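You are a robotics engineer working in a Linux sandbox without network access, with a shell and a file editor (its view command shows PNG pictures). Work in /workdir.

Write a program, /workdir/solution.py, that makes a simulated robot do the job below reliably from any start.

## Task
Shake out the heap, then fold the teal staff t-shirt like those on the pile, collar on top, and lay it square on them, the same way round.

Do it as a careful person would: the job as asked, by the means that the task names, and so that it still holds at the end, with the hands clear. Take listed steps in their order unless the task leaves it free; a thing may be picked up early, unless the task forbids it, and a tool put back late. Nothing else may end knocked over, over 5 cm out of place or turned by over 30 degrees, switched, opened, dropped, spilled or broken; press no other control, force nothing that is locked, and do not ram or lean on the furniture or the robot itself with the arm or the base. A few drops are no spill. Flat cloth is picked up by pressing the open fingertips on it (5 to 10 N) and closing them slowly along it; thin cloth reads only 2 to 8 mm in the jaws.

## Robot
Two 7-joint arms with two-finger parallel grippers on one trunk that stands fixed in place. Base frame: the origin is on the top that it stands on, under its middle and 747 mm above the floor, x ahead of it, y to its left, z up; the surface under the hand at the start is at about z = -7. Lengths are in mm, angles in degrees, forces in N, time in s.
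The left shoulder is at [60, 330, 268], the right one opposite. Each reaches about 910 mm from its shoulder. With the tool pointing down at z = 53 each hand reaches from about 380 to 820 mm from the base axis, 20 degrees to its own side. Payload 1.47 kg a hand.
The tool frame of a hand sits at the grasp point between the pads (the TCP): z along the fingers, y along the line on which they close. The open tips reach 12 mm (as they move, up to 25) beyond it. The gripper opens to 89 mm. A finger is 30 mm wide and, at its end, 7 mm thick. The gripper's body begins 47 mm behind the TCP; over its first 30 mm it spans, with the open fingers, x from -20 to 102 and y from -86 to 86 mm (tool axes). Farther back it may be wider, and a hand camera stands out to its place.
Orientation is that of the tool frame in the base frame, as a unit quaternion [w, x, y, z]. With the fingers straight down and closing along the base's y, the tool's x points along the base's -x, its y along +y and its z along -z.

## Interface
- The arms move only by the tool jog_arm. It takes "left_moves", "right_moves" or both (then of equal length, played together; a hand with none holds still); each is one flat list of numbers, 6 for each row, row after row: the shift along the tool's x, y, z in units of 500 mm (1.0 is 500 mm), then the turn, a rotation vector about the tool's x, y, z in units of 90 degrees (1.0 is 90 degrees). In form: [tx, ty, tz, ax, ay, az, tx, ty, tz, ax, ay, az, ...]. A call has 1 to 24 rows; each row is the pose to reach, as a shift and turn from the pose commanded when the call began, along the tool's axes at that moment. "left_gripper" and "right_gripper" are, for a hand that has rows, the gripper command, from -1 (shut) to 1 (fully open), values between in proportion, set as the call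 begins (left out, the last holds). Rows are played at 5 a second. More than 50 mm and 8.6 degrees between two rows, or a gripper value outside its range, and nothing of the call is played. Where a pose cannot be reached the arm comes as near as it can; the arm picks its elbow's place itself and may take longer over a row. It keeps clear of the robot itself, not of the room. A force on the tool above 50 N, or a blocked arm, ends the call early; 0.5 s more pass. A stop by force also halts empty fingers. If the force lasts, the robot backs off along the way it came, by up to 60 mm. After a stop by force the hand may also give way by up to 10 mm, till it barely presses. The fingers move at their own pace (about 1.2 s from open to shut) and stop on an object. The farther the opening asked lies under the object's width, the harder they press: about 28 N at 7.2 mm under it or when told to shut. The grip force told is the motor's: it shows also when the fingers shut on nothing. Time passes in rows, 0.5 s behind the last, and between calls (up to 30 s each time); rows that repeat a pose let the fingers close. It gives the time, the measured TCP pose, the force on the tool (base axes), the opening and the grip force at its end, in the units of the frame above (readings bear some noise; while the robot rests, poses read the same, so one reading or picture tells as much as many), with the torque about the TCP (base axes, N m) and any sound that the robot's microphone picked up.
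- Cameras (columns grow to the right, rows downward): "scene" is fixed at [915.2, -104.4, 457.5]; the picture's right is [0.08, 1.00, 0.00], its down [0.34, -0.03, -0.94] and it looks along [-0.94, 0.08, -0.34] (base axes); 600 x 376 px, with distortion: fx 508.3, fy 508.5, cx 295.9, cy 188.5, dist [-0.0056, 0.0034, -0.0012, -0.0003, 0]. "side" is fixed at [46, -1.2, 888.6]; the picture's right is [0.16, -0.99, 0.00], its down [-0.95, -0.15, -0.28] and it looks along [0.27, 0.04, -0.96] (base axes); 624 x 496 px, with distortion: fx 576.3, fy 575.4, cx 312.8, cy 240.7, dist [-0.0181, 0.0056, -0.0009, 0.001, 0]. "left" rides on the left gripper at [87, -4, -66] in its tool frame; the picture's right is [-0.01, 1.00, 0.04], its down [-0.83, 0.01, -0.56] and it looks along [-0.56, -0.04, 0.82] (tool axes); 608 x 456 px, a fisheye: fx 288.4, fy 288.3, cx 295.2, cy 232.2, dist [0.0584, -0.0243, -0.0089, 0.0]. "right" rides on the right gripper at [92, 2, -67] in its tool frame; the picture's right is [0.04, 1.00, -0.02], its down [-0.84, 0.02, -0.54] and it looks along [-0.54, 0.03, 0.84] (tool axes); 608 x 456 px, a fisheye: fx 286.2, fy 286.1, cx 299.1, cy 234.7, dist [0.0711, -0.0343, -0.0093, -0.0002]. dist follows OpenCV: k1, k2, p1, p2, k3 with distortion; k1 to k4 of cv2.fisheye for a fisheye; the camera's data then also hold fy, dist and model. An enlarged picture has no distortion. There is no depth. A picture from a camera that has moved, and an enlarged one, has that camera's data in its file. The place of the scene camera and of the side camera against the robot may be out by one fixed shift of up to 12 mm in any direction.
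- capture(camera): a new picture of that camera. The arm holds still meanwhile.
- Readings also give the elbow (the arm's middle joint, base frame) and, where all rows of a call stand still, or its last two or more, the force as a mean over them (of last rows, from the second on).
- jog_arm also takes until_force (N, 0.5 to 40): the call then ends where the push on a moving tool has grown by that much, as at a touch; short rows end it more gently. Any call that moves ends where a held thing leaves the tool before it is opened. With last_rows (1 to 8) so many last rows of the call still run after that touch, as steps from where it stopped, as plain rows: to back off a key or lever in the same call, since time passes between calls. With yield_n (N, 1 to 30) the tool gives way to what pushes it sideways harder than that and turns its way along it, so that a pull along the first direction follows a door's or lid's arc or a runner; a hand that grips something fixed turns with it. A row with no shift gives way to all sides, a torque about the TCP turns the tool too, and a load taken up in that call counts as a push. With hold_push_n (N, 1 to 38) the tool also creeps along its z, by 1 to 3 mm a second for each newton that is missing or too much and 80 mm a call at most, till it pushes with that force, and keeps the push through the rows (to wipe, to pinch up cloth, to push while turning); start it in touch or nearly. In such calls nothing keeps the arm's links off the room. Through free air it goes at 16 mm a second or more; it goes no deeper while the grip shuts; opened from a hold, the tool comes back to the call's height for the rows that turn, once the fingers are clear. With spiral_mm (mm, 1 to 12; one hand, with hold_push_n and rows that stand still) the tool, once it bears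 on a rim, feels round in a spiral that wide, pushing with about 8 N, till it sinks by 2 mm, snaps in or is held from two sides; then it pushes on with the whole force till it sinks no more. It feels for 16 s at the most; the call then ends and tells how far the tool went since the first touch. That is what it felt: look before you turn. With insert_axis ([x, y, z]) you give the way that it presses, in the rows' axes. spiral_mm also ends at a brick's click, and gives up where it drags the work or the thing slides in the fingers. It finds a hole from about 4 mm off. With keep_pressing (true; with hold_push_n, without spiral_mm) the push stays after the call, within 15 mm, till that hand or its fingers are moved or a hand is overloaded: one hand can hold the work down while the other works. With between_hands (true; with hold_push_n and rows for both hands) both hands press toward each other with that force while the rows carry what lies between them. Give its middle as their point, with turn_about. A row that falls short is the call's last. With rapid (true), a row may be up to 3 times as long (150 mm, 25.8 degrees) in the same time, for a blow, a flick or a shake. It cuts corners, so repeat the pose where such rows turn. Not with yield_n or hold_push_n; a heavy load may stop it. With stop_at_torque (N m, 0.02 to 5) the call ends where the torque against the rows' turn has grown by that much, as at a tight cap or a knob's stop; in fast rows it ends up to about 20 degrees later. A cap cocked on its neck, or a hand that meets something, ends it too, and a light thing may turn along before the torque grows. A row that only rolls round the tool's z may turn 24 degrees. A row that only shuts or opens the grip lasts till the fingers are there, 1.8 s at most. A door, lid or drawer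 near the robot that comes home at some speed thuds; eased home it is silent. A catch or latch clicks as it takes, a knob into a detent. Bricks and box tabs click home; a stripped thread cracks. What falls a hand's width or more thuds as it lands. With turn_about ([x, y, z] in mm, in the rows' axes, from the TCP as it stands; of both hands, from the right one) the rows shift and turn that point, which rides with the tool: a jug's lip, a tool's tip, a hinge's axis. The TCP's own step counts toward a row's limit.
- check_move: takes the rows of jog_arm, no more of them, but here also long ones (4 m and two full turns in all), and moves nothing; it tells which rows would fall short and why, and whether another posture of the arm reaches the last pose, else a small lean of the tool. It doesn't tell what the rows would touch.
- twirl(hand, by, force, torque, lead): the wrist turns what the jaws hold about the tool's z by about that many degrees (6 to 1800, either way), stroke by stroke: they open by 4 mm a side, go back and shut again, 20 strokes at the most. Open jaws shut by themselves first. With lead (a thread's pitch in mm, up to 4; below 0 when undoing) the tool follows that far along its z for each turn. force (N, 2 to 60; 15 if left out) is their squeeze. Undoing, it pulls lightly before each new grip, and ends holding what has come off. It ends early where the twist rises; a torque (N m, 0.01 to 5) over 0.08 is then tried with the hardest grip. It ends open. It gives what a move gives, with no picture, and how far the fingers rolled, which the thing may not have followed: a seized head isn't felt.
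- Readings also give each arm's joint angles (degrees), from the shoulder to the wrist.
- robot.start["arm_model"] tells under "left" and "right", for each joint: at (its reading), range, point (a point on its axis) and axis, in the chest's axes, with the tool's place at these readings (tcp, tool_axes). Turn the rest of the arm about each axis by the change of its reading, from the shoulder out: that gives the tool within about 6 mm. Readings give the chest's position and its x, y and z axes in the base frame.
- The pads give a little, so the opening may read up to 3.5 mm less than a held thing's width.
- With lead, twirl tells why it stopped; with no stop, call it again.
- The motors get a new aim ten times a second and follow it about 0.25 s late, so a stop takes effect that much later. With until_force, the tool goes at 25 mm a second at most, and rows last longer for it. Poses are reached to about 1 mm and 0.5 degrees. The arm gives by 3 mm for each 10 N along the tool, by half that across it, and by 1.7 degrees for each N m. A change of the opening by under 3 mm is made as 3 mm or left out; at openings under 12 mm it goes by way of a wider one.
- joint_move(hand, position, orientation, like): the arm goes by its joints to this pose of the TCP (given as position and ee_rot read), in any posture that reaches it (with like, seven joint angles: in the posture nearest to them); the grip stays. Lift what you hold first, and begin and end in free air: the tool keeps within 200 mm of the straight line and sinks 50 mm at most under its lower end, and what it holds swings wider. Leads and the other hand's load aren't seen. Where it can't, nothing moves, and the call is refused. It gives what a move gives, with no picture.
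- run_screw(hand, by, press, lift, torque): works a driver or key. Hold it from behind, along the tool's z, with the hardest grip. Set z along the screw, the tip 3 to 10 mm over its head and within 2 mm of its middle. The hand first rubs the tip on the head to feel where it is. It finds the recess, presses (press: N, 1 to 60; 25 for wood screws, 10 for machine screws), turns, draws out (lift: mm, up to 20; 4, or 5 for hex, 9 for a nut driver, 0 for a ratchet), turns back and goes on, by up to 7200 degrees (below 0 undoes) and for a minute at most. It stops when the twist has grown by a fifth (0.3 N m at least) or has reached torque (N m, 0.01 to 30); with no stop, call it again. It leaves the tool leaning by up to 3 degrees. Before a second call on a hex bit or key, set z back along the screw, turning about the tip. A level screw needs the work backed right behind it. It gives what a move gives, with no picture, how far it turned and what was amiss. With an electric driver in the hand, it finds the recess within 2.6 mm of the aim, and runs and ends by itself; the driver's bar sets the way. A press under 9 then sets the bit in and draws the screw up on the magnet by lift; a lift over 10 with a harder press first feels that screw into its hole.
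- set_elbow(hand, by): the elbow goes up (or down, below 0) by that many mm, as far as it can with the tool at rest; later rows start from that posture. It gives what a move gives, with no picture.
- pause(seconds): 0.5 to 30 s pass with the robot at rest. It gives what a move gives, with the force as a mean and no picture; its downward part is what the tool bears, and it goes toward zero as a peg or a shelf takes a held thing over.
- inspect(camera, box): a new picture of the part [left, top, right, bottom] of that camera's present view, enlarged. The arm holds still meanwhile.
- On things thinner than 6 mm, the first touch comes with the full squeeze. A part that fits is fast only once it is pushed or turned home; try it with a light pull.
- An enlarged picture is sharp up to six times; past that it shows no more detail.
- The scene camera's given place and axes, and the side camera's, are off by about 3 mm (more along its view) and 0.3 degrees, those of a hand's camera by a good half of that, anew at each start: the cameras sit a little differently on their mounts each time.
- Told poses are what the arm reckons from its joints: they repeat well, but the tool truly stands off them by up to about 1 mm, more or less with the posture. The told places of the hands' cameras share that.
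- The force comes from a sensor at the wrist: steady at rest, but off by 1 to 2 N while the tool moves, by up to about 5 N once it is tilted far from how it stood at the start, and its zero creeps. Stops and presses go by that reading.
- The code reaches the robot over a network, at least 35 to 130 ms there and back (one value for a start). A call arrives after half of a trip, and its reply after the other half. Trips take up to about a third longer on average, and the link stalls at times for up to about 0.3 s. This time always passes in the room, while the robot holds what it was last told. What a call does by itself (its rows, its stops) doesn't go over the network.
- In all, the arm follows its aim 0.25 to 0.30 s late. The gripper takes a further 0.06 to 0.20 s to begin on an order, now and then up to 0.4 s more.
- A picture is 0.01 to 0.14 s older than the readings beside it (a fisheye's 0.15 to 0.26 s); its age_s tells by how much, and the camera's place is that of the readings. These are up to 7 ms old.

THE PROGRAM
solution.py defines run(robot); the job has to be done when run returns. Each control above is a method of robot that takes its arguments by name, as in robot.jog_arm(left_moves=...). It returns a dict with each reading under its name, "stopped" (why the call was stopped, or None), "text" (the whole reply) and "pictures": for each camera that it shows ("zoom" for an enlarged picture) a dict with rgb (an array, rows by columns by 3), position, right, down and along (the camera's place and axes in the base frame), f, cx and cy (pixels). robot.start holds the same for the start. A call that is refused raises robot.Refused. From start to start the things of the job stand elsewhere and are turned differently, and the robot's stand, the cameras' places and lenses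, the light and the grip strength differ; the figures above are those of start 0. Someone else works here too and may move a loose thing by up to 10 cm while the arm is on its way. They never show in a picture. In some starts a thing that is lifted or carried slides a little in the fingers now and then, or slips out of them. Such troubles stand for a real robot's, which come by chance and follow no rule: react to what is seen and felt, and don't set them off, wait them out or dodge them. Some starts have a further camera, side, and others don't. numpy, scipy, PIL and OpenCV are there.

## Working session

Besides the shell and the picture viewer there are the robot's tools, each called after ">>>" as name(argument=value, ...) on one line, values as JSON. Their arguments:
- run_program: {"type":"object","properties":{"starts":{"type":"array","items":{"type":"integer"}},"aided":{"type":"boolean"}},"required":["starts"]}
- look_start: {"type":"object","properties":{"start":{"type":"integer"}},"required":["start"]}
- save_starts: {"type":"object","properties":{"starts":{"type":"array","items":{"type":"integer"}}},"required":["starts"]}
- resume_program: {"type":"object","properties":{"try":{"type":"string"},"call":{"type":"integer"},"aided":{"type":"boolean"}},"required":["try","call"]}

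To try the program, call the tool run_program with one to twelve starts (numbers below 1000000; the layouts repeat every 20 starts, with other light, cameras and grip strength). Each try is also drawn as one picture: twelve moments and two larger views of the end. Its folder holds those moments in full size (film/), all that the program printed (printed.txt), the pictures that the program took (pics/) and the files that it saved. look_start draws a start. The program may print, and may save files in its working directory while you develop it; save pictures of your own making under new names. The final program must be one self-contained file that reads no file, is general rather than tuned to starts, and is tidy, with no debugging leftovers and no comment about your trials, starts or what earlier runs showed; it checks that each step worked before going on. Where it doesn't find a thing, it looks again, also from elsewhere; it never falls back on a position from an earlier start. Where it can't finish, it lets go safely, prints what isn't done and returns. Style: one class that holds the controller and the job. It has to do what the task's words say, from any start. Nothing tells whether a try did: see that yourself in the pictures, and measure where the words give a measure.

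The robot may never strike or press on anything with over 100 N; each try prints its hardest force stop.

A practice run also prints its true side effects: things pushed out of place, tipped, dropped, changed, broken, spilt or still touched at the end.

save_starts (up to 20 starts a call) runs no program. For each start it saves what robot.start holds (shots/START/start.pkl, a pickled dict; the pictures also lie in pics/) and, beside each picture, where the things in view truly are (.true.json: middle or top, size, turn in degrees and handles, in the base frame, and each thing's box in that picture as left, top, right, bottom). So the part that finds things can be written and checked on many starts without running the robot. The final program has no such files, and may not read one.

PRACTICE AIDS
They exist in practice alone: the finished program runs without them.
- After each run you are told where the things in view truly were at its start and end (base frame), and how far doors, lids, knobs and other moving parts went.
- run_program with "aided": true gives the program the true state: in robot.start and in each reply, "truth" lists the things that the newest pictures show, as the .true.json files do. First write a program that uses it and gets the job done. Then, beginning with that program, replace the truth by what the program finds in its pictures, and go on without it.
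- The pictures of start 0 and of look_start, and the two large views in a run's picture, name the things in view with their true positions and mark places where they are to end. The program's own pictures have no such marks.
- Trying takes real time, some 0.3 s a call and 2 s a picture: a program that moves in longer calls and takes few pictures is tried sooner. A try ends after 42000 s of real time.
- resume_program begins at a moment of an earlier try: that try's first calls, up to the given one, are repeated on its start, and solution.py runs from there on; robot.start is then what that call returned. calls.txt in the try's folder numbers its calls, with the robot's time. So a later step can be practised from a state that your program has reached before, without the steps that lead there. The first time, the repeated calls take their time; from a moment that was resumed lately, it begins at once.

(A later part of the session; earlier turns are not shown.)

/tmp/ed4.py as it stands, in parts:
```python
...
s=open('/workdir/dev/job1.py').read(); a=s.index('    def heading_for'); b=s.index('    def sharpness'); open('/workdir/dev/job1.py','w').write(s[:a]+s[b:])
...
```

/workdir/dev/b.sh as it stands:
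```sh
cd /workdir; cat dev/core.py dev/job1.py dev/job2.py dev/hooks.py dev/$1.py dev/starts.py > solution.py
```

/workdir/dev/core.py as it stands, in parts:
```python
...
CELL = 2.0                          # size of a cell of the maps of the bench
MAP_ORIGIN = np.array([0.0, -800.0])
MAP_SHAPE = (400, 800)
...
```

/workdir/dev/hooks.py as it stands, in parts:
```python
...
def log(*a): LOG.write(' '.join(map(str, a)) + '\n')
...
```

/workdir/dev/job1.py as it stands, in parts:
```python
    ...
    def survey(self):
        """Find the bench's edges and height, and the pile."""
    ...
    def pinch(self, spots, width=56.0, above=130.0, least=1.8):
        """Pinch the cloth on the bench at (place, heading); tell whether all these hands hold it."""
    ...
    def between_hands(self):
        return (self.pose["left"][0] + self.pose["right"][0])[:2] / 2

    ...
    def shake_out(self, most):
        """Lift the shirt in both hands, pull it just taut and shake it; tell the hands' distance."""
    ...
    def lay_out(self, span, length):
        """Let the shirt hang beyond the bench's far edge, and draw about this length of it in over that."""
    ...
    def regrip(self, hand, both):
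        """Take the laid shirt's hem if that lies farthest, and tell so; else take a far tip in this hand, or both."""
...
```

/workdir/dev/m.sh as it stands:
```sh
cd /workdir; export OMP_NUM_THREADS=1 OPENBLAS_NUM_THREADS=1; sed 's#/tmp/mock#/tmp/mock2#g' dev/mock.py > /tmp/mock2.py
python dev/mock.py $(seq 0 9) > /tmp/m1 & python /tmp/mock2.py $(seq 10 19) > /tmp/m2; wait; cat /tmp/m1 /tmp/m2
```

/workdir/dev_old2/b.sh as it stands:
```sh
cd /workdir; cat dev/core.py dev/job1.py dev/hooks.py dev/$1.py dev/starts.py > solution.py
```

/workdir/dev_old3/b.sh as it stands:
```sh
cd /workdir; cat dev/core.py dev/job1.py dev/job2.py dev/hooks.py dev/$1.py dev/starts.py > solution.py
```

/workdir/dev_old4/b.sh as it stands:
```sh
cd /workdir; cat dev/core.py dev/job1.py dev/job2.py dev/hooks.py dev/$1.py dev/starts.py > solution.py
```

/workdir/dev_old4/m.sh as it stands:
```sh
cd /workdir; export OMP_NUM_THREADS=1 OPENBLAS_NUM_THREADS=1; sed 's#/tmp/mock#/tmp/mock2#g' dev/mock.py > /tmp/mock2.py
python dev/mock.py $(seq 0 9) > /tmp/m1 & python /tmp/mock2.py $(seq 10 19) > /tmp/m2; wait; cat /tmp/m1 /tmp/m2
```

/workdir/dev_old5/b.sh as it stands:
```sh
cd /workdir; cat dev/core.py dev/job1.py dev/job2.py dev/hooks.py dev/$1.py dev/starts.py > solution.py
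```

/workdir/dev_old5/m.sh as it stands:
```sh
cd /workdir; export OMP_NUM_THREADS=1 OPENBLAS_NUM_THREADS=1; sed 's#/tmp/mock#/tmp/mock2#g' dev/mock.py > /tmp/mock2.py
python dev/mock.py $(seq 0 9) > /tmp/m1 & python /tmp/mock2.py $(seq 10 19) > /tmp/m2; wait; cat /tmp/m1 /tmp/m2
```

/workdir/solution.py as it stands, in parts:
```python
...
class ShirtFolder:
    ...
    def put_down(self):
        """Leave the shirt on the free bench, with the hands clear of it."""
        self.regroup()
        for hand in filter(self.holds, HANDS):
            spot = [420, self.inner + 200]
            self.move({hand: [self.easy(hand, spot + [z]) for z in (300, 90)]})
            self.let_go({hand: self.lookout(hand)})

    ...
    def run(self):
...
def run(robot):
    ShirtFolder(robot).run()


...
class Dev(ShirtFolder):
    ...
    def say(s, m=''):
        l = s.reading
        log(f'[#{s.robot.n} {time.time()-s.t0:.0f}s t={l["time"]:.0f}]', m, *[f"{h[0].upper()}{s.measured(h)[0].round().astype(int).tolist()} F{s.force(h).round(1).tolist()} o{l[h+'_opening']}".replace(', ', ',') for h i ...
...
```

```bash
cd /workdir && cat dev/job2.py
```

```text
    # ----------------------------------------------------------------- folding

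    def demand(self, fine, flaw):
        """Give the attempt up over a flaw, as long as there is time for another."""
        if not fine and self.reading["time"] < PATIENCE:
            raise Trouble(flaw)

    def halve(self, neck):
        """Lay the upper half out, carry the hem over to just short of the collar, and let it go."""
        span = self.span()
        for farthest in np.linspace(min(375, neck[0] - 200), neck[0] - NEAREST, 3):
            course = ((farthest, 680 - farthest, 0), (300, 345, 0), (250, 290, 0), (150, 185, 0), (38, 46, 14))
            way = [self.pair(neck - [back, 0], z, span - slack) for back, z, slack in course]
            if self.feasible(self.by_hand(way), 44):
                break
        self.carry(*way, step=44)
        self.let_go({hand: self.lookout(hand) for hand in HANDS}, [25, 0])

    def take_crease(self, neck):
        """Pinch both ends of the halved shirt's crease; tell the shirt's length and width."""
        mask = self.search("left", lambda picture: self.find_shirt(picture, 14))
        crease, angle = self.straight_edge(mask, neck - [200, 0], 180, np.arange(-170.0, 171, 10))
        axes = self.axes(angle - 180)
        starts = crease + np.arange(20.0, 45, 5)[:, None] * axes[0]
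        left, right = (np.median((self.rim(mask, starts, angle - 90 * out) - crease) @ axes[1]) for out in (1, -1))
        if left - right < 1.4 * self.pile["width"]:
            raise Trouble("the crease doesn't show")
        ends = self.rim(mask, crease + np.array([[90, left - 32], [90, right + 32]]) @ axes, angle)
        length = (neck - ends.mean(axis=0)) @ axes[0]
        self.demand(abs(length + 20 - self.pile["length"]) < SLACK, "the shirt didn't halve to the pile's length")
        for inset in range(12, 40, 6):
            spots = {hand: (end + inset * axes[0], angle + 90 * OUTWARD[hand]) for hand, end in zip(HANDS, ends)}
            if self.feasible(self.approach(spots)):
                break
        if not self.pinch(spots, 46):
            raise Trouble("the crease wasn't caught")
        self.facing = {hand: -out for hand, out in OUTWARD.items()}
        return length, left - right

    def turn_over(self, length):
        """Lift the halved shirt and lay it front up beside the pile, collar nearest; tell where its crease is."""
        span, axes = self.span() - 4, self.axes(SLANT)
        held = self.between_hands()
        x, shoulder = min(self.front - 45, 555), self.shoulder("right")
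        end = np.array([x, min(shoulder[1] + np.sqrt(700 ** 2 - (x - shoulder[0]) ** 2), self.inner + 290)])
        end += np.array([10, -self.pile["width"] / 2]) @ axes
        start = end - axes[0] * (length + 15)
        last = {hand: (place + [0, 0, self.pile["height"] * (hand == "right")],
                       self.aim(SLANT + 90 * self.facing[hand], 20, SLANT + 180))
                for hand, (place, _) in self.pair(end, 42, span, SLANT).items()}
        self.carry(self.pair(held + [50, 0], 150, span), self.pair(held + [170, 0], length + 110, span),
                   self.pair(start, length + 100, span, SLANT), step=44)
        self.untwist()
        self.carry(self.pair(start, length + 50, span, SLANT), self.pair(end - axes[0] * 80, 140, span, SLANT),
                   last, step=36)
        self.let_go({"left": self.easy("left", [430, end[1] + 140, 490], 0), "right": self.lookout("right")}, 30 * axes[0])
        return end + axes[0] * 20

    def take_side(self, crease, width):
        """Pinch the halved shirt along its left fold; tell where, along it, and how much cloth is right of it."""
        picture = self.capture("left")
        mask = self.find_shirt(picture, 14)
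        crease, angle = self.straight_edge(mask, crease - self.direction(SLANT) * 120, SLANT, np.arange(60.0, 181, 10))
        axes = self.axes(angle)
        starts = crease + axes[1] * 120 - np.arange(20.0, 45, 5)[:, None] * axes[0]
        crease = crease + axes[1] * (np.median((self.rim(mask, starts, angle + 90) - crease) @ axes[1]) - width / 2)
        starts = crease - axes[0] * 200 + np.linspace(-40, 40, 9)[:, None] * axes[1]
        length = np.median((crease - self.rim(self.find_shirt(picture), starts, angle + 180)) @ axes[0])
        neck = self.front_collar("left", picture, np.r_[crease - axes[0] * length, 6], angle + 180)
        askew = (neck - crease) @ axes[1]
        self.demand(abs(length + 14 - self.pile["length"]) < SLACK and abs(askew) < 55,
                    "the halved shirt didn't stay square")
        self.demand(self.smooth(picture, np.r_[neck, 10], angle, 50), "the halved shirt has a pleat")
        line = self.pile["width"] / 2 - 3
        grips = {"left": min(85 - length / 2, length / 2 - 237), "right": length / 2 - 32}
        if not self.pinch({hand: (neck + np.array([length / 2 + along, line]) @ axes, angle)
                           for hand, along in grips.items()}, 60, least=BOTH_HALVES):
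            raise Trouble("the side fold wasn't caught")
        self.demand(min(map(self.opening, HANDS)) >= BOTH_HALVES, "a hand missed the lower half")
        grips["left"] += 3
        return grips, HALF_BODY + line + askew / 2

    def draping(self, grips, across, height, lean=0):
        """Poses that put the fingertips above the pile: so far along, across and above its top."""
        pile = self.pile
        poses = {}
        for hand, along in grips.items():
            tip = np.r_[pile["middle"] + np.array([along, across]) @ self.axes(pile["angle"]), pile["height"] + height]
            if hand == "left":
                offset = tip - self.shoulder(hand)
                far = np.linalg.norm(offset + [0, 0, 110])
                full = 80 + np.degrees(np.arctan2(offset[2], np.hypot(*offset[:2])))
                slope = np.interp(far, [450, 700, 900], [min(full - 30, 45), min(full - 23, 45), full])
                turn = self.aim(pile["angle"], slope, min(pile["angle"] - 90, self.bearing(offset) - 22))
            elif lean:
                turn = self.aim(pile["angle"], lean, pile["angle"] - 90)
            else:
                turn = self.easy(hand, tip + [0, 0, TIP], pile["angle"])[1]
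            poses[hand] = tip - TIP * turn[:, 2], turn
        return poses

    def drape(self, grips, cloth):
        """Lay the shirt on the pile to the right and back, so that both of its sides fold under."""
        hang, half = cloth - TIP, self.pile["width"] / 2
        flap = cloth - 2 * half - 15
        peel = {hand: self.shifted(hand, np.r_[30 * self.direction(SLANT - 90), 130]) for hand in HANDS}
        self.carry(peel, self.draping(grips, 230, 380), self.draping(grips, flap - half + 150, hang + 150), step=44)
        self.draped = True
        self.untwist()
        self.track_pile()
        course = ((flap - half, hang, 0), (-half - 5, hang - flap + 15, 0), (30 - half, hang - flap - 7, 0),
                  (half - 95, 100, 25), (half - 23, 22, 45))
        for farthest in np.arange(-half - 5, 0, 8):
            way = [self.draping(grips, max(across, farthest), height - 0.9 * max(farthest - across, 0), lean)
                   for across, height, lean in course]
            if self.feasible(self.by_hand(way), 26):
                break
        self.carry(*way, step=26)
        self.play({hand: [self.pose[hand]] * 2 for hand in HANDS}, dict.fromkeys(HANDS, 28))
        back = {hand: (place - axes[:, 2] * 70, axes) for hand, (place, axes) in self.pose.items()}
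        self.move({"left": [back["left"], (back["left"][0] + [0, 100, 160], None)],
                   "right": [back["right"], self.lookout("right")]})
        self.swing_to("left", self.lookout("left"))
        self.grip(dict.fromkeys(HANDS, OPEN))

    def check_fold(self):
        """See that the shirt lies within the pile's edges, with its collar on top and in the middle."""
        pile, picture = self.pile, self.capture("right")
        axes, top = self.axes(pile["angle"]), pile["height"] + 12
        mask = cv2.morphologyEx(self.teal(self.plan_view(picture, top)), cv2.MORPH_OPEN, self.disc(14))
        for patch in self.blobs(mask):
            if self.beyond_pile(self.outline(patch)).max() > 24:
                raise Trouble("the shirt sticks out beyond the pile")
        starts = pile["middle"] + np.linspace(-40, 40, 9)[:, None] * axes[1]
        neck = np.median(self.rim(mask, starts, pile["angle"] + 180), axis=0)
        neck = self.front_collar("right", picture, np.r_[neck, top], pile["angle"] + 180)
        if abs((neck - pile["middle"]) @ axes[1]) > 28:
            raise Trouble("the collar isn't in the middle")
        if not self.smooth(picture, np.r_[neck, top], pile["angle"], 105):
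            raise Trouble("the folded shirt has a pleat")

    # ----------------------------------------------------------------- the job

    def regroup(self):
        """Bring both hands to their lookouts from wherever they are; one may keep hold of the shirt."""
        keeper = self.keeper()
        self.grip({hand: 60 for hand in HANDS if hand != keeper})
        waiting = list(HANDS)
        for hand in HANDS * 2:
            way = {hand: [self.shifted(hand, [0, 0, 80 * (self.pose[hand][0][2] < 300)]), self.lookout(hand)]}
            if hand in waiting and self.feasible(way):
                self.move(way, step=80)
                waiting.remove(hand)
        for hand in waiting:
            place, turn = self.pose[hand]
            self.play({hand: [(place + [0, 0, rise], turn) for rise in (35, 70, 105)]})
            self.swing_to(hand, self.lookout(hand))
        self.untwist()
        self.grip({hand: OPEN for hand in HANDS if hand != keeper})

    def put_down(self):
        """Leave the shirt on the free bench, with the hands clear of it."""
        self.regroup()
        for hand in filter(self.holds, HANDS):
            spot = [420, self.inner + 200]
            self.move({hand: [self.easy(hand, spot + [z]) for z in (300, 90)]})
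            self.let_go({hand: self.lookout(hand)})

    def attempt(self):
        if self.pile is None:
            self.survey()
        else:
            self.regroup()
            if not self.draped and not self.holds("right"):
                self.track_pile()
        neck = self.spread(self.pick_up())
        self.halve(neck)
        length, width = self.take_crease(neck)
        self.drape(*self.take_side(self.turn_over(length), width))
        self.check_fold()

    def run(self):
        for _ in range(ATTEMPTS):
            try:
                self.attempt()
                print("The shirt lies folded on the pile.")
                return
            except (Trouble, self.robot.Refused) as trouble:
                print(f"Setback: {trouble}.")
            if self.reading["time"] > PATIENCE:
                break
        try:
            self.put_down()
        except (Trouble, self.robot.Refused):
            self.robot.jog_arm(left_moves=[0.0] * 6, right_moves=[0.0] * 6, left_gripper=1.0, right_gripper=1.0)
        print("Not done: the shirt doesn't lie neatly folded on the pile.")


def run(robot):
    ShirtFolder(robot).run()
```

```bash
cd /workdir && cat dev/hooks.py dev/mk.py dev/mk3.py dev/mock.py dev/starts.py; sed -n 278,306p dev/core.py
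```

```text
import time, pickle, traceback
LOG = open('log.txt', 'w', buffering=1)
def log(*a): LOG.write(' '.join(map(str, a)) + '\n')
np.set_printoptions(precision=0, suppress=True, linewidth=200)
class Counted:
    def __init__(s, r): s.r = r; s.n = 0; s.start = r.start; s.Refused = r.Refused; s.truth = r.start.get('truth')
    def __getattr__(s, k):
        f = getattr(s.r, k)
        def g(**kw):
            s.n += 1; rep = f(**kw)
            if rep.get('truth'): s.truth = rep['truth']
            if rep.get('stopped') and 'asked' not in rep['stopped']: log('  STOP', rep['stopped'])
            return rep
        return g
class Dev(ShirtFolder):
    def __init__(s, robot):
        s.t0 = time.time(); s.np = 0; super().__init__(Counted(robot))
    def say(s, m=''):
        l = s.reading
        log(f'[#{s.robot.n} {time.time()-s.t0:.0f}s t={l["time"]:.0f}]', m, *[f"{h[0].upper()}{s.measured(h)[0].round().astype(int).tolist()} F{s.force(h).round(1).tolist()} o{l[h+'_opening']}".replace(', ', ',') for h in HANDS])
    def capture(s, c):
        p = super().capture(c); s.keep(p, c); return p
    def state(s): return {k: v for k, v in s.__dict__.items() if k not in ('robot', 'reading', 't0', 'np')}
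    def keep(s, p, c):
        q = dict(p); q['rgb'] = cv2.imencode('.jpg', p['rgb'], [cv2.IMWRITE_JPEG_QUALITY, 97, cv2.IMWRITE_JPEG_SAMPLING_FACTOR, cv2.IMWRITE_JPEG_SAMPLING_FACTOR_444])[1]
        pickle.dump(dict(pic=q, state=s.state(), K=s.kp(False)), open(f'p{s.robot.n:03d}_{c}.pkl', 'wb'))
    def kp(s, show=True):
        t = s.robot.truth
        for T in (t['things'] if isinstance(t, dict) else t or []):
            if 'staff' in T['name']:
                K = s.to_bench(T['own_corners'] + [T['neck']])
                if show: log('   HHSSN', str(K.round().astype(int).tolist()).replace(', ', ','), T['lies_open'], round(T['top_z'] - s.level[2]))
                return K
    def enlarge(s, c, pic, place, r):
        p = super().enlarge(c, pic, place, r); s.keep(p, 'zoom'); return p
    def shots(s, m):
        s.capture('scene'); s.capture('right'); s.capture('left'); s.kp(); s.say(m); log('   q', s.joints('left'), s.joints('right'))
    def shut(s, hands):
        super().shut(hands); s.say('pinched')
    def survey(s):
        super().survey(); log(s.front, s.side, round(s.inner), s.level, {k: np.round(v, 1).tolist() for k, v in s.pile.items() if k != 'corner'})
    def set_pile(s, p, pic):
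        if s.pile is not None: s.say(f'PILEMOVED {p["middle"] - s.pile["middle"]} {p["angle"] - s.pile["angle"]:.1f}')
        super().set_pile(p, pic)
    def hanging_length(s, h):
        r = super().hanging_length(h); s.say(f'hang {r and round(r)}'); return r
    def shake_out(s, most):
        if s.reading['time'] > LIMIT: raise TimeoutError
        r = super().shake_out(most); s.say(f'stretched {r:.0f}'); return r
    def find_hem(s, m):
        r = super().find_hem(m); s.kp(); s.say(f'LAID {r is not None}'); return r
    def draw_in(s, spare, *a):
        r = super().draw_in(spare, *a); s.say(f'DRAWN {spare} z{s.pose["left"][0][2]:.0f} {r[1] is not None and s.far_end(r[1]) - [s.front, s.between_hands()[1]]}'); return r
    def find_neck(s, m):
        r = super().find_neck(m); K = s.kp(); s.say(f'COLLAR {r}' + (f' true {K[4,:2]} {K[0,1] > K[1,1]}' if K is not None else '')); return r
    def halve(s, neck):
        s.say(f'CLOTH {s.pose["left"][0][2] + DRAW * (neck[0] - s.pose["left"][0][0]) - 63:.0f}'); super().halve(neck)
    def neckline(s, *a):
        r = super().neckline(*a); log('   seam', round(r[0], 2), a[1]); return r
    def smooth(s, *a):
        r = super().smooth(*a); s.say(f'SMOOTH {100 * s.dbg[0]:.1f}/{100 * s.dbg[1]:.2f}'); return r
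    def swap_hands(s): s.say('SWAP x'); super().swap_hands(); s.kp()
    def take_crease(s, neck):
        try: r = None; r = super().take_crease(neck); return r
        finally: s.kp(); s.say(f'HALVED {r and np.round(r)}')
    def take_side(s, *a):
        try: r = None; r = super().take_side(*a); return r
        finally: s.kp(); s.say(f'TURNED {r and (round(r[0]["right"]), round(r[1]))}')
    def feasible(s, *a):
        r = super().feasible(*a)
        if not r: log('   infeasible', a[1:])
        return r
    def check_fold(s):
        s.say('DRAPED x'); s.enlarge('right', s.capture('right'), np.r_[s.pile['middle'], 60], 260); s.kp(); super().check_fold(); s.say('DONE')
    def attempt(s):
        if s.reading['time'] > LIMIT: raise TimeoutError
        try: super().attempt()
        except (Trouble, s.robot.Refused) as e:
            log('   ', [(f.name, f.lineno) for f in traceback.extract_tb(e.__traceback__)]); s.say(f'TROUBLE {e}'); raise
LIMIT = 1e9
def run(robot):
    s = Job(robot)
    try: s.job()
    except Exception as e: log([(f.name, f.lineno) for f in traceback.extract_tb(e.__traceback__)]); s.say(repr(e))
import os
NECK = float(os.environ.get('NECK', 30))
class Job(Dev):
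    fake = None; nl = 0
    def take_tip(s, hand, merit, near=None, height=8., above=130.):
        if near is None: return super().take_tip(hand, merit, near, height, above)
        p, h = (np.array([480., 200]), 0) if s.nl else (np.array(near) + [0, OUTWARD[hand] * 60], 90 * OUTWARD[hand])
        s.pinch({hand: (p, h if abs(s.wrap(h - s.bearing(p - s.shoulder(hand)[:2]))) < 158 else h + 180)})
    def hanging_length(s, h): return 750.
    def shake_out(s, most):
        super().shake_out(min(most, [682, 530, 620, 445, 445][s.nl] + 8)); s.nl += 1
        return [682, 530, 620, 445, 445][s.nl - 1]
    def find_hem(s, mask):
        return np.array([[s.front - 70, s.lane(620) + o * 232] for o in (1, -1)]) if s.nl == 3 else None
    def find_shirt(s, picture, height=5., near=None):
        if s.fake is not None:
            m = np.zeros(MAP_SHAPE, np.uint8); cv2.fillConvexPoly(m, ((s.corners(s.fake) - MAP_ORIGIN) / CELL)[:, ::-1].astype(np.int32), 1); return m
        return super().find_shirt(picture, height, near)
    def draw_in(s, spare, *a):
        s.fake = dict(middle=np.array([s.front - 90, s.between_hands()[1]]), angle=0, length=200, width=200); r = super().draw_in(spare, 1)
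        s.fake = dict(middle=np.array([400, s.between_hands()[1]]), angle=0, length=200, width=200); return r
    def find_neck(s, m): return np.array([s.front - NECK, s.between_hands()[1]])
    def front_is_up(s, p, n): s.enlarge('right', p, np.r_[n, 4], 145); return s.nl == 4 and not os.environ.get('NOSWAP')
    def swap_hands(s):
        line = np.clip(s.inner + 70, -90, 70)
        s.fake = dict(middle=np.array([(s.front - 55 + 205) / 2, line + 140]), angle=0, length=s.front - 55 - 205 + 40, width=290); super().swap_hands()
    def take_crease(s, neck):
        s.fake = dict(middle=neck - [170, 0], angle=0, length=340, width=464); return super().take_crease(neck)
    def take_side(s, crease, width):
        s.fake = dict(middle=crease - 170 * s.direction(SLANT), angle=SLANT, length=340, width=464); return super().take_side(crease, width)
    def front_collar(s, camera, picture, neck, angle): s.enlarge(camera, picture, neck, 150); return neck[:2]
    def demand(s, *a): pass
    def opening(s, h): return max(7, s.reading[h + "_opening"])
    def check_fold(s): s.say('DONE')
    def job(s): s.attempt()
import os
class Job(Dev):
    def holds(s, h): return s.jaws[h] == 0
    def track_pile(s): pass
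    def margins(s, hand, angles, other):
        m = super().margins(hand, angles, other); s.last = (hand, angles.round(), int(m.argmin()), round(m.min()))
        return m
    def feasible(s, g, step=80.):
        try: s.rehearse(s.route(g, step), give=True)
        except Trouble as e:
            s.bad += 1
            if os.environ.get('V'): print(e, s.last)
            return False
        return True
    def play(s, paths, *a, **k):
        if 'left' in paths and s.jaws['left'] == 0:
            q = s.joints('left')
            for p in paths['left']:
                n = s.follow('left', q, p)[0]; s.j6 = min(s.j6, n[5]); s.dq = max(s.dq, abs(n - q).max()); q = n
                if os.environ.get('V'): print(p[0].round(), (p[1][:, 2] * 100).round(), (p[1][:, 0] * 100).round(), q.round())
        return super().play(paths, *a, **k)
    def job(s):
        s.survey(); out = []; P = dict(s.pile, width=266, length=336)
        for length, cloth, dx, dy, da in ((346, 352, 0, 0, 0), (325, 365, -12, -10, 5), (330, 345, 12, -10, -5), (318, 360, -12, 10, -5)):
            s.pile = dict(P, middle=P['middle'] + [dx, dy], angle=P['angle'] + da); s.inner = s.corners(s.pile, 20)[:, 1].max()
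            grips = {'left': 85 - length / 2, 'right': length / 2 - 35}; s.bad = 0; s.j6 = 99; s.dq = 0
            for h in HANDS: s.swing_to(h, s.lookout(h))
            y = min(s.inner + 272, 160)
            s.pinch({'left': (np.array([325, y + 75]), -18), 'right': (np.array([545, y]), -18)})
            try: s.drape(grips, cloth); out.append((s.bad, round(s.j6), round(s.dq)))
            except (Trouble, s.robot.Refused) as e: out.append((str(e)[4:], s.last[2]))
            if os.environ.get('V'): break
        log(s.pile['middle'], round(P['angle']), *out)
"""kinematic dry run with a flat synthetic picture: python dev/mock.py [starts]"""
import sys,os,pickle,json,glob,runpy,numpy as np,cv2
sys.path.insert(0,'/workdir/dev')
import kin
from scipy.spatial.transform import Rotation as Rot
TAB={0:(2.4,610,384),1:(-4,612,560),2:(3,600,600),3:(-5,608,465),4:(-2,602,570),5:(0,600,595),6:(-3,590,565),7:(-2.4,606,586),8:(4,562,605),9:(1.6,602,392),10:(-3,600,535),11:(-2,600,600),12:(3,595,590),13:(-2,580,625),14:(-4,615,560),15:(2,595,595),16:(0,595,590),17:(-3,595,585),18:(0,590,575),19:(0,610,455)}
class Refused(Exception): pass
class Mock:
    Refused=Refused; mock=True
    def __init__(s,n):
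        s.n=n; s.start=pickle.load(open(f'/workdir/shots/{n}/start.pkl','rb')); s.t=0
        s.q={h:np.array(s.start[h+'_joint angles']) for h in('left','right')}; s.o={'left':89,'right':89}
        s.c={h:kin.fk(h,s.q[h])[:2] for h in s.q}; s.c={h:(p,Rot.from_matrix(R).as_matrix()) for h,(p,R) in s.c.items()}
        th=[t for f in glob.glob(f'/workdir/shots/{n}/pics/*.true.json') for t in json.load(open(f))['things']]
        s.sh=[t for t in th if 'staff' in t['name']][0]; s.pile=max([t for t in th if 'folded' in t['name']],key=lambda t:t['top_z']); s.z=s.pile['top_z']-47
        s.start['truth']=[s.sh]; s.gap=(999,0); s.j3=0; s.k=0
    def rep(s,st=None):
        r=dict(time=s.t,stopped=st,text='',truth=[s.sh])
        for h in s.q:
            p,R=s.c[h]; x,y,z,w=Rot.from_matrix(R).as_quat()
            r.update({h+'_position':list(p),h+'_ee_rot':[w,x,y,z],h+'_joint angles':list(s.q[h]),h+'_wrist_force':[0,0,0],h+'_opening':s.o[h],h+'_finger_force':28*(s.o[h]<4)})
        return r
    def balls(s,h):
        p,R,P,_=kin.fk(h,s.q[h])
        c=np.vstack([np.linspace(P[0]-[0,0,230],P[0],4),np.linspace(P[0],P[2],4),np.linspace(P[3],P[4],5),p+np.array([[0,0,-247],[0,0,-180],[0,0,-110],[95,0,-80],[0,55,-65],[0,-55,-65],[0,0,0]])@R.T])
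        return c,np.array([60]*4+[75]*4+[65]*5+[50,45,60,35,30,30,20])
    def check(s):
        (a,ra),(b,rb)=s.balls('left'),s.balls('right')
        D=np.linalg.norm(a[:,None]-b,axis=2)-ra[:,None]-rb; g=D.min(); ij=tuple(map(int,np.unravel_index(D.argmin(),D.shape)))
        for c,r in((a,ra),(b,rb)):
            g=min(g,(np.linalg.norm(c[-8:,None]-c[:6],axis=2)-r[-8:,None]-r[:6]).min(),(np.hypot(c[:,0],c[:,1])-r-20).min())
        s.gap=min(s.gap,(round(g),s.k,ij if g==D.min() else ())); s.j3=max(s.j3,*[abs(q[2]) for q in s.q.values()])
    def jog_arm(s,**k):
        s.k+=1; st=None; rows={h:np.reshape(k[h+'_moves'],(-1,6)) for h in s.q if h+'_moves' in k}; c0=dict(s.c); m=3 if k.get('rapid') else 1
        n={len(v) for v in rows.values()}; assert len(n)==1 and max(n)<=24
        for h in rows:
            if h+'_gripper' in k: assert abs(k[h+'_gripper'])<=1; s.o[h]=max(3,round((k[h+'_gripper']+1)*44.5))
        for i in range(max(n)):
            for h,v in rows.items():
                p=c0[h][0]+c0[h][1]@v[i,:3]*500; R=c0[h][1]@Rot.from_rotvec(v[i,3:]*np.pi/2).as_matrix()
                assert np.linalg.norm(p-s.c[h][0])<=50*m and Rot.from_matrix(R@s.c[h][1].T).magnitude()<=np.radians(8.6*m),'row too long'
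                if 'until_force' in k and p[2]<s.z+24: p[2]=s.z+24; st='asked'
                s.c[h]=(p,R); s.q[h],e=kin.ik(h,p,R,s.q[h],30)
            s.check(); s.t+=.2
            if st: break
        s.t+=.6
        if os.environ.get('Q'): print(s.k,s.gap,*[(s.c[h][0].round().astype(int).tolist(),s.q[h].round().astype(int).tolist()) for h in s.q])
        return s.rep(st)
    def joint_move(s,hand,position,orientation,like):
        s.k+=1; w,x,y,z=orientation; s.c[hand]=(np.array(position),Rot.from_quat([x,y,z,w]).as_matrix()); s.q[hand],e=kin.ik(hand,*s.c[hand],like); assert e<2,('joint_move',position); s.t+=2.5; return s.rep()
    def pause(s,seconds): s.k+=1; s.t+=seconds+.5; return s.rep()
    def inspect(s,camera,box): r=s.capture(camera); r['pictures']['zoom']=r['pictures'][camera]; return r
    def capture(s,camera):
        s.k+=1; p=dict(s.start['pictures'][camera])
        if camera in s.c:
            t,R=s.c[camera]; p.update(position=t+R@[88,0,-66],right=R@[0,1,0],down=R@[-.83,0,-.558],along=R@[-.558,0,.83],dist=np.zeros(4))
            v,u=np.indices((456,608)); u=(u-p['cx'])/p['f']; v=(v-p['cy'])/p['fy']; a=np.hypot(u,v)+1e-9
            d=(u*np.sin(a)/a)[...,None]*p['right']+(v*np.sin(a)/a)[...,None]*p['down']+np.cos(a)[...,None]*p['along']
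            def hit(z): return (p['position']+d*((z-p['position'][2])/np.minimum(d[...,2:],-1e-3)))[...,:2]
            im=np.zeros((456,608,3),np.uint8)+np.uint8([90,80,70]); P=hit(s.z); an,f,l=TAB[s.n]; c,si=np.cos(np.radians(an)),np.sin(np.radians(an))
            im[(P@[c,si]<f)&(P@[-si,c]<l)]=170; im[np.linalg.norm(P-s.sh['centre'][:2],axis=2)<110]=(10,100,90)
            cs=cv2.minAreaRect(np.float32(s.pile['corners'])[:,:2].copy()); an=np.radians((cs[2]+45)%90-45); P=hit(s.z+45)-s.pile['centre'][:2]
            im[(abs(P@[np.cos(an),np.sin(an)])<175)&(abs(P@[-np.sin(an),np.cos(an)])<140)]=(10,100,90); p['rgb']=im
        r=s.rep(); r['pictures']={camera:p}; return r
if __name__=='__main__':
    os.makedirs('/tmp/mock',exist_ok=True); os.chdir('/tmp/mock')
    for n in map(int,sys.argv[1:] or range(20)):
        m=Mock(n); runpy.run_path('/workdir/solution.py')['run'](m); print(n,'t',round(m.t),'gap',m.gap,'j3',round(m.j3),open('log.txt').read().count('infeasible'),'|',open('log.txt').read().strip().split('\n')[-1].split(' L[')[0][:330])
STARTS = [[452.7, 95.9, 273.3], [389.0, 391.3, 284.5], [335.8, 386.3, 366.5], [329.0, 421.1, 378.0], [359.5, 370.6, 344.4], [385.7, 451.2, 332.6], [340.4, 382.7, 374.0], [393.2, 367.8, 298.8], [353.7, 371.0, 359.6], [387.7, 56.4, 326.3], [325.4, 329.4, 369.8], [408.9, 502.9, 378.3], [358.2, 381.0, 330.2], [391.1, 519.7, 371.8], [370.7, 387.9, 349.6], [286.3, 437.0, 282.7], [399.1, 501.3, 304.2], [423.7, 386.4, 321.5], [384.9, 512.3, 289.9], [367.2, 137.8, 363.9]]
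        return place, self.tilt(hand, place)[0] @ self.aim(heading)

    def between(self, hand, start, goal, shares):
        """Poses along the straight line between two, leaning on the way as the arm needs it."""
        headings, rests = [], []
        for place, turn in (start, goal):
            upright = self.tilt(hand, place)[0].T @ turn
            reach = self.bearing(place - self.shoulder(hand))
            headings.append(reach + self.wrap(self.bearing(upright[:, 0]) - reach))
            rests.append(self.aim(headings[-1]).T @ upright)
        shares = shares[:, None]
        places = start[0] + (goal[0] - start[0]) * shares
        twist = Rotation.from_matrix(rests[0].T @ rests[1]).as_rotvec()
        turns = Rotation.from_euler("z", headings[0] + (headings[1] - headings[0]) * shares, degrees=True)
        return places, (self.tilt(hand, places) @ turns.as_matrix() @ self.aim(0) @ rests[0]
                        @ Rotation.from_rotvec(twist * shares).as_matrix())

    def route(self, goals, step):
        """Poses, row by row, that take the hands through their lists of goals together."""
        now, turn = dict(self.pose), step / 5 if step > 48 else 7.5
        paths = {hand: [] for hand in goals}
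        fine = np.linspace(0, 1, 81)
        for leg in range(max(map(len, goals.values()))):
            ends, rows = {}, np.full(len(fine) - 1, 1e-6)
            for hand, stops in goals.items():
                place, axes = stops[min(leg, len(stops) - 1)]
                ends[hand] = (now[hand][0] if place is None else np.array(place, float),
                              now[hand][1] if axes is None else axes)
                places, turns = self.between(hand, now[hand], ends[hand], fine)
```

```bash
cd /workdir && sh dev/b.sh mk && time sh dev/m.sh
```

```text
0 t 252 gap (18, 121, (17, 10)) j3 56 0 | [#126 5s t=252] DONE
1 t 244 gap (13, 119, (17, 10)) j3 72 0 | [#124 4s t=244] DONE
2 t 251 gap (12, 122, (17, 10)) j3 53 0 | [#127 4s t=251] DONE
3 t 247 gap (11, 100, ()) j3 71 0 | [#123 4s t=247] DONE
4 t 243 gap (15, 105, ()) j3 57 0 | [#123 4s t=243] DONE
5 t 247 gap (15, 105, ()) j3 90 0 | [#125 4s t=247] DONE
6 t 242 gap (14, 104, ()) j3 60 0 | [#122 4s t=242] DONE
7 t 244 gap (15, 108, ()) j3 57 0 | [#124 5s t=244] DONE
8 t 243 gap (9, 88, (13, 12)) j3 83 0 | [#121 5s t=243] DONE
9 t 254 gap (11, 41, (13, 12)) j3 62 9 | [#127 5s t=254] DONE
10 t 243 gap (15, 102, ()) j3 62 0 | [#123 4s t=243] DONE
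11 t 247 gap (14, 119, (17, 10)) j3 58 0 | [#124 4s t=247] DONE
12 t 256 gap (13, 124, (17, 10)) j3 57 0 | [#129 5s t=256] DONE
13 t 247 gap (13, 105, ()) j3 88 0 | [#125 4s t=247] DONE
14 t 241 gap (16, 104, ()) j3 73 0 | [#122 4s t=241] DONE
15 t 245 gap (13, 107, ()) j3 55 0 | [#124 4s t=245] DONE
16 t 249 gap (11, 117, (17, 10)) j3 74 0 | [#125 5s t=249] DONE
17 t 237 gap (14, 100, ()) j3 62 0 | [#118 4s t=237] DONE
18 t 249 gap (12, 105, ()) j3 61 0 | [#125 4s t=249] DONE
19 t 249 gap (1, 102, ()) j3 57 0 | [#125 4s t=249] DONE
real	0m46.248s
user	1m25.806s
sys	0m4.537s
```

```bash
cd /workdir && cat > dev/mk4.py <<'EOF'
import os
class Job(Dev):
    fake = None
    def find_hem(s, mask): return None
    def find_shirt(s, picture, height=5., near=None):
        if s.fake is not None:
            m = np.zeros(MAP_SHAPE, np.uint8); cv2.fillPoly(m, [((s.fake - MAP_ORIGIN) / CELL)[:, ::-1].astype(np.int32)], 1); return m
        return super().find_shirt(picture, height, near)
    def best_spot(s, *a):
        r = super().best_spot(*a); s.out.append((a[0][0], (r[0] - [0, s.y]).round().astype(int).tolist(), round(r[1]))); return r
    def job(s):
        s.survey(); s.out = []
        s.pinch({'left': (np.array([420., 280]), 40), 'right': (np.array([420., -10]), -40)})
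        for hand, w, x in (('left', 300, 200), ('right', 200, 70)):
            s.shake_out(450); s.lay_out(450, 620); s.y = y = s.between_hands()[1]
            s.fake = np.array([[240, y - 220], [s.front - x - 50, y - w + 60], [s.front - x, y - w], [s.front - 60, y - 70], [s.front - 60, y + 70], [s.front - x, y + w], [s.front - x - 50, y + w - 60], [240, y + 220]])
            s.regrip(hand, True); s.fake = None
        s.shake_out(690)
        log(*s.out)
EOF
sh dev/b.sh mk4 && sh dev/m.sh
```

```text
0 t 104 gap (69, 18, ()) j3 35 0 | ('l', [408, 273], 86) ('r', [408, -274], -87) ('r', [532, -176], -73) ('l', [532, 173], 71)
1 t 104 gap (117, 18, ()) j3 27 0 | ('l', [411, 272], 84) ('r', [411, -274], -85) ('r', [534, -174], -71) ('l', [534, 174], 73)
2 t 102 gap (98, 16, ()) j3 28 0 | ('l', [399, 271], 83) ('r', [398, -275], -85) ('r', [522, -175], -71) ('l', [522, 173], 73)
3 t 103 gap (97, 19, ()) j3 28 0 | ('l', [407, 272], 83) ('r', [418, -238], -34) ('r', [530, -174], -71) ('l', [530, 174], 73)
4 t 102 gap (114, 27, ()) j3 28 0 | ('l', [400, 273], 85) ('r', [407, -252], -59) ('r', [524, -175], -73) ('l', [524, 173], 71)
5 t 102 gap (108, 18, ()) j3 26 0 | ('l', [399, 271], 83) ('r', [398, -275], -85) ('r', [522, -175], -71) ('l', [522, 173], 73)
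6 t 102 gap (117, 18, ()) j3 27 0 | ('l', [391, 272], 83) ('r', [396, -254], -61) ('r', [514, -174], -72) ('l', [514, 174], 72)
7 t 102 gap (112, 18, ()) j3 28 0 | ('l', [404, 273], 85) ('r', [410, -255], -63) ('r', [528, -175], -73) ('l', [528, 173], 71)
8 t 103 gap (97, 16, ()) j3 30 0 | ('l', [361, 272], 84) ('r', [361, -274], -84) ('r', [484, -175], -71) ('l', [484, 173], 72)
9 t 104 gap (75, 18, ()) j3 32 0 | ('l', [400, 273], 85) ('r', [401, -273], -83) ('r', [524, -175], -73) ('l', [524, 173], 71)
10 t 103 gap (113, 18, ()) j3 29 0 | ('l', [399, 272], 83) ('r', [410, -237], -34) ('r', [522, -174], -71) ('l', [522, 174], 73)
11 t 105 gap (112, 27, ()) j3 26 0 | ('l', [399, 272], 83) ('r', [398, -275], -85) ('r', [522, -175], -71) ('l', [522, 174], 73)
12 t 103 gap (98, 17, ()) j3 28 0 | ('l', [395, 271], 83) ('r', [394, -275], -85) ('r', [518, -176], -71) ('l', [518, 173], 72)
13 t 105 gap (107, 17, ()) j3 25 0 | ('l', [377, 272], 87) ('r', [378, -275], -86) ('r', [502, -176], -73) ('l', [502, 172], 71)
14 t 103 gap (115, 18, ()) j3 29 0 | ('l', [415, 271], 84) ('r', [415, -275], -85) ('r', [537, -175], -74) ('l', [538, 173], 73)
15 t 103 gap (105, 27, ()) j3 25 0 | ('l', [392, 272], 85) ('r', [393, -274], -83) ('r', [516, -176], -74) ('l', [515, 172], 74)
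16 t 103 gap (108, 18, ()) j3 27 0 | ('l', [395, 273], 83) ('r', [400, -253], -61) ('r', [518, -174], -71) ('l', [518, 174], 72)
17 t 103 gap (116, 27, ()) j3 26 0 | ('l', [392, 273], 85) ('r', [393, -274], -83) ('r', [516, -175], -74) ('l', [515, 173], 74)
18 t 104 gap (114, 27, ()) j3 26 0 | ('l', [388, 272], 85) ('r', [389, -274], -83) ('r', [511, -176], -74) ('l', [511, 172], 74)
19 t 103 gap (77, 17, ()) j3 33 0 | ('l', [408, 273], 86) ('r', [420, -239], -36) ('r', [532, -176], -73) ('l', [532, 173], 71)
```

```bash
cd /workdir && sh dev/b.sh mk3 && sh dev/m.sh; sh dev/b.sh mk2 && sh dev/m.sh
```

```text
0 t 130 gap (10, 54, (16, 15)) j3 31 0 | [ 346. -377.] -12 (0, 16, 12) (0, 11, 11) (0, 27, 12) (0, 24, 12)
1 t 138 gap (9, 58, (16, 15)) j3 35 0 | [ 352. -249.] 8 (0, 8, 11) (0, 5, 12) (0, 10, 11) (0, 9, 11)
2 t 138 gap (10, 29, (17, 10)) j3 29 0 | [ 346. -196.] 10 (0, 1, 14) (0, -1, 14) (0, 5, 14) (0, 5, 14)
3 t 136 gap (8, 33, (16, 15)) j3 41 0 | [ 346. -278.] 7 (0, 8, 12) (0, 6, 12) (0, 5, 13) (0, 3, 12)
4 t 138 gap (12, 30, (16, 15)) j3 26 0 | [ 332. -194.] 7 (0, 8, 13) (0, 5, 13) (0, 10, 13) (0, 9, 13)
5 t 132 gap (11, 56, (16, 15)) j3 36 0 | [ 344. -206.] -5 (0, 15, 12) (0, 10, 12) (0, 19, 12) (0, 18, 12)
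6 t 132 gap (12, 54, (16, 15)) j3 40 0 | [ 360. -196.] 5 (0, 9, 12) (0, 5, 12) (0, 10, 12) (0, 9, 12)
7 t 129 gap (12, 53, (16, 15)) j3 43 0 | [ 357. -169.] 0 (0, 13, 12) (0, 8, 12) (0, 18, 12) (0, 16, 12)
8 t 137 gap (11, 56, (16, 15)) j3 26 0 | [ 326. -191.] 5 (0, 6, 14) (0, 2, 14) (0, 8, 14) (0, 7, 14)
9 t 140 gap (9, 56, (16, 15)) j3 38 0 | [ 364. -450.] 10 (8, 5, 18) (10, 10, 14) (9, 16, 15) (6, 10, 11)
10 t 127 gap (11, 54, (16, 15)) j3 43 0 | [ 343. -197.] -5 (0, 13, 12) (0, 7, 12) (0, 20, 12) (0, 19, 12)
11 t 132 gap (12, 54, (16, 15)) j3 41 0 | [ 369. -219.] 3 (0, 10, 13) (0, 5, 13) (0, 11, 13) (0, 9, 13)
12 t 138 gap (10, 56, (16, 15)) j3 27 0 | [ 349. -203.] 8 (0, 4, 13) (0, 0, 13) (0, 6, 13) (0, 6, 13)
13 t 137 gap (12, 56, (16, 15)) j3 24 0 | [ 332. -179.] 3 (0, 9, 12) (0, 6, 12) (0, 14, 12) (0, 13, 12)
14 t 130 gap (8, 55, (16, 15)) j3 41 0 | [ 365. -218.] 0 (0, 8, 12) (0, 8, 12) (0, 16, 12) (0, 15, 12)
15 t 135 gap (12, 55, (16, 15)) j3 43 0 | [ 364. -199.] 2 (0, 11, 13) (0, 5, 13) (0, 13, 13) (0, 9, 13)
16 t 139 gap (0, 30, (13, 11)) j3 133 0 | [ 338. -210.] 24 (0, -1, 26) (0, -2, 43) (0, 0, 13) (0, -1, 16)
17 t 130 gap (8, 55, (16, 15)) j3 42 0 | [ 356. -225.] -3 (0, 10, 12) (0, 9, 12) (0, 18, 12) (0, 17, 12)
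18 t 138 gap (10, 58, (16, 15)) j3 28 0 | [ 335. -234.] 4 (0, 8, 13) (0, 5, 13) (0, 11, 13) (0, 10, 13)
19 t 133 gap (8, 29, (17, 10)) j3 39 0 | [ 339. -286.] 5 (0, 8, 14) (0, 5, 14) (0, 4, 12) (0, 3, 13)
0 t 221 gap (69, 98, ()) j3 16 0 | 682:-380..400(14) 600:-400..400(14) 530:-400..400(11) 480:-340..280(30) 480:-340..280(30) 440:-400..400(22) 440:-400..400(22) 265:-360..400(3)
1 t 219 gap (94, 128, ()) j3 21 0 | 682:-400..400(-7) 600:-400..400(-7) 530:-400..400(-10) 480:-400..400(2) 480:-400..400(2) 440:-400..400(0) 440:-400..400(0) 265:-340..400(0)
2 t 220 gap (82, 127, ()) j3 17 0 | 682:-400..400(-17) 600:-400..400(-17) 530:-400..400(-18) 480:-400..400(0) 480:-400..400(0) 440:-400..400(0) 440:-400..400(0) 265:-340..400(-0)
3 t 220 gap (95, 128, ()) j3 25 0 | 682:-400..400(16) 600:-400..400(16) 530:-400..400(9) 480:-400..400(18) 480:-400..400(18) 440:-400..400(10) 440:-400..400(10) 265:-340..400(0)
4 t 219 gap (96, 128, ()) j3 21 0 | 682:-400..400(-5) 600:-400..400(-5) 530:-400..400(-14) 480:-400..400(0) 480:-400..400(0) 440:-400..400(0) 440:-400..400(0) 265:-340..400(-0)
5 t 219 gap (91, 127, ()) j3 18 0 | 682:-400..400(-15) 600:-400..400(-15) 530:-400..400(-17) 480:-400..400(0) 480:-400..400(0) 440:-400..400(0) 440:-400..400(0) 265:-340..400(-0)
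6 t 220 gap (96, 127, ()) j3 21 0 | 682:-400..400(-2) 600:-400..400(-2) 530:-400..400(-12) 480:-400..400(1) 480:-400..400(1) 440:-400..400(0) 440:-400..400(0) 265:-360..400(-0)
7 t 219 gap (96, 127, ()) j3 20 0 | 682:-400..400(-9) 600:-400..400(-9) 530:-400..400(-17) 480:-400..400(0) 480:-400..400(0) 440:-400..400(0) 440:-400..400(0) 265:-340..400(-0)
8 t 221 gap (80, 125, ()) j3 16 0 | 682:-400..400(-15) 600:-400..400(-15) 530:-400..400(-18) 480:-400..400(0) 480:-400..400(0) 440:-400..400(0) 440:-400..400(0) 265:-360..400(-0)
9 t 220 gap (57, 128, (12, 13)) j3 16 0 | 682:-300..360(17) 600:-340..320(17) 530:-400..400(17) 480:-380..360(30) 480:-380..360(30) 440:-400..400(26) 440:-400..400(26) 265:-380..400(9)
10 t 219 gap (92, 128, ()) j3 23 0 | 682:-400..400(4) 600:-400..400(4) 530:-400..400(-4) 480:-400..400(5) 480:-400..400(5) 440:-400..400(0) 440:-400..400(0) 265:-340..400(0)
11 t 217 gap (94, 126, ()) j3 18 0 | 682:-400..400(-11) 600:-400..400(-11) 530:-400..400(-13) 480:-400..400(0) 480:-400..400(0) 440:-400..400(0) 440:-400..400(0) 265:-340..400(-0)
12 t 221 gap (82, 128, ()) j3 17 0 | 682:-400..400(-15) 600:-400..400(-15) 530:-400..400(-18) 480:-400..400(0) 480:-400..400(0) 440:-400..400(0) 440:-400..400(0) 265:-340..400(-0)
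13 t 216 gap (91, 124, ()) j3 18 0 | 682:-400..400(-15) 600:-400..400(-15) 530:-400..400(-17) 480:-400..400(0) 480:-400..400(0) 440:-400..400(0) 440:-400..400(0) 265:-360..400(-0)
14 t 218 gap (95, 128, ()) j3 21 0 | 682:-400..400(-7) 600:-400..400(-7) 530:-400..400(-12) 480:-400..400(2) 480:-400..400(2) 440:-400..400(0) 440:-400..400(0) 265:-340..400(0)
15 t 219 gap (86, 127, ()) j3 17 0 | 682:-400..400(-15) 600:-400..400(-15) 530:-400..400(-17) 480:-400..400(0) 480:-400..400(0) 440:-400..400(0) 440:-400..400(0) 265:-360..400(-0)
16 t 221 gap (88, 127, ()) j3 20 0 | 682:-400..400(-8) 600:-400..400(-8) 530:-400..400(-14) 480:-400..400(0) 480:-400..400(0) 440:-400..400(0) 440:-400..400(0) 265:-340..400(-0)
17 t 217 gap (96, 125, ()) j3 19 0 | 682:-400..400(-7) 600:-400..400(-7) 530:-400..400(-10) 480:-400..400(0) 480:-400..400(0) 440:-400..400(0) 440:-400..400(0) 265:-360..400(-0)
18 t 219 gap (82, 127, ()) j3 18 0 | 682:-400..400(-9) 600:-400..400(-9) 530:-400..400(-11) 480:-400..400(0) 480:-400..400(0) 440:-400..400(0) 440:-400..400(0) 265:-320..400(-0)
19 t 220 gap (77, 68, ()) j3 21 0 | 682:-400..400(10) 600:-400..400(10) 530:-400..400(4) 480:-400..400(17) 480:-400..400(17) 440:-400..400(10) 440:-400..400(10) 265:-340..400(0)
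```

```bash
cd /workdir && cat > dev/full.py <<'EOF'
class Job(Dev):
    def job(s):
        try: s.run()
        except TimeoutError:
            s.say('TIMEOUT x'); s.put_down(); s.say('PUTDOWN x')
    def take_from_pile(s):
        r = super().take_from_pile(); s.say(f'FROMPILE {r}'); return r
LIMIT = 400
EOF
sh dev/b.sh full && python -c "import ast;ast.parse(open('solution.py').read())" && cp -r dev dev_old8
```

```text
(no output)
```

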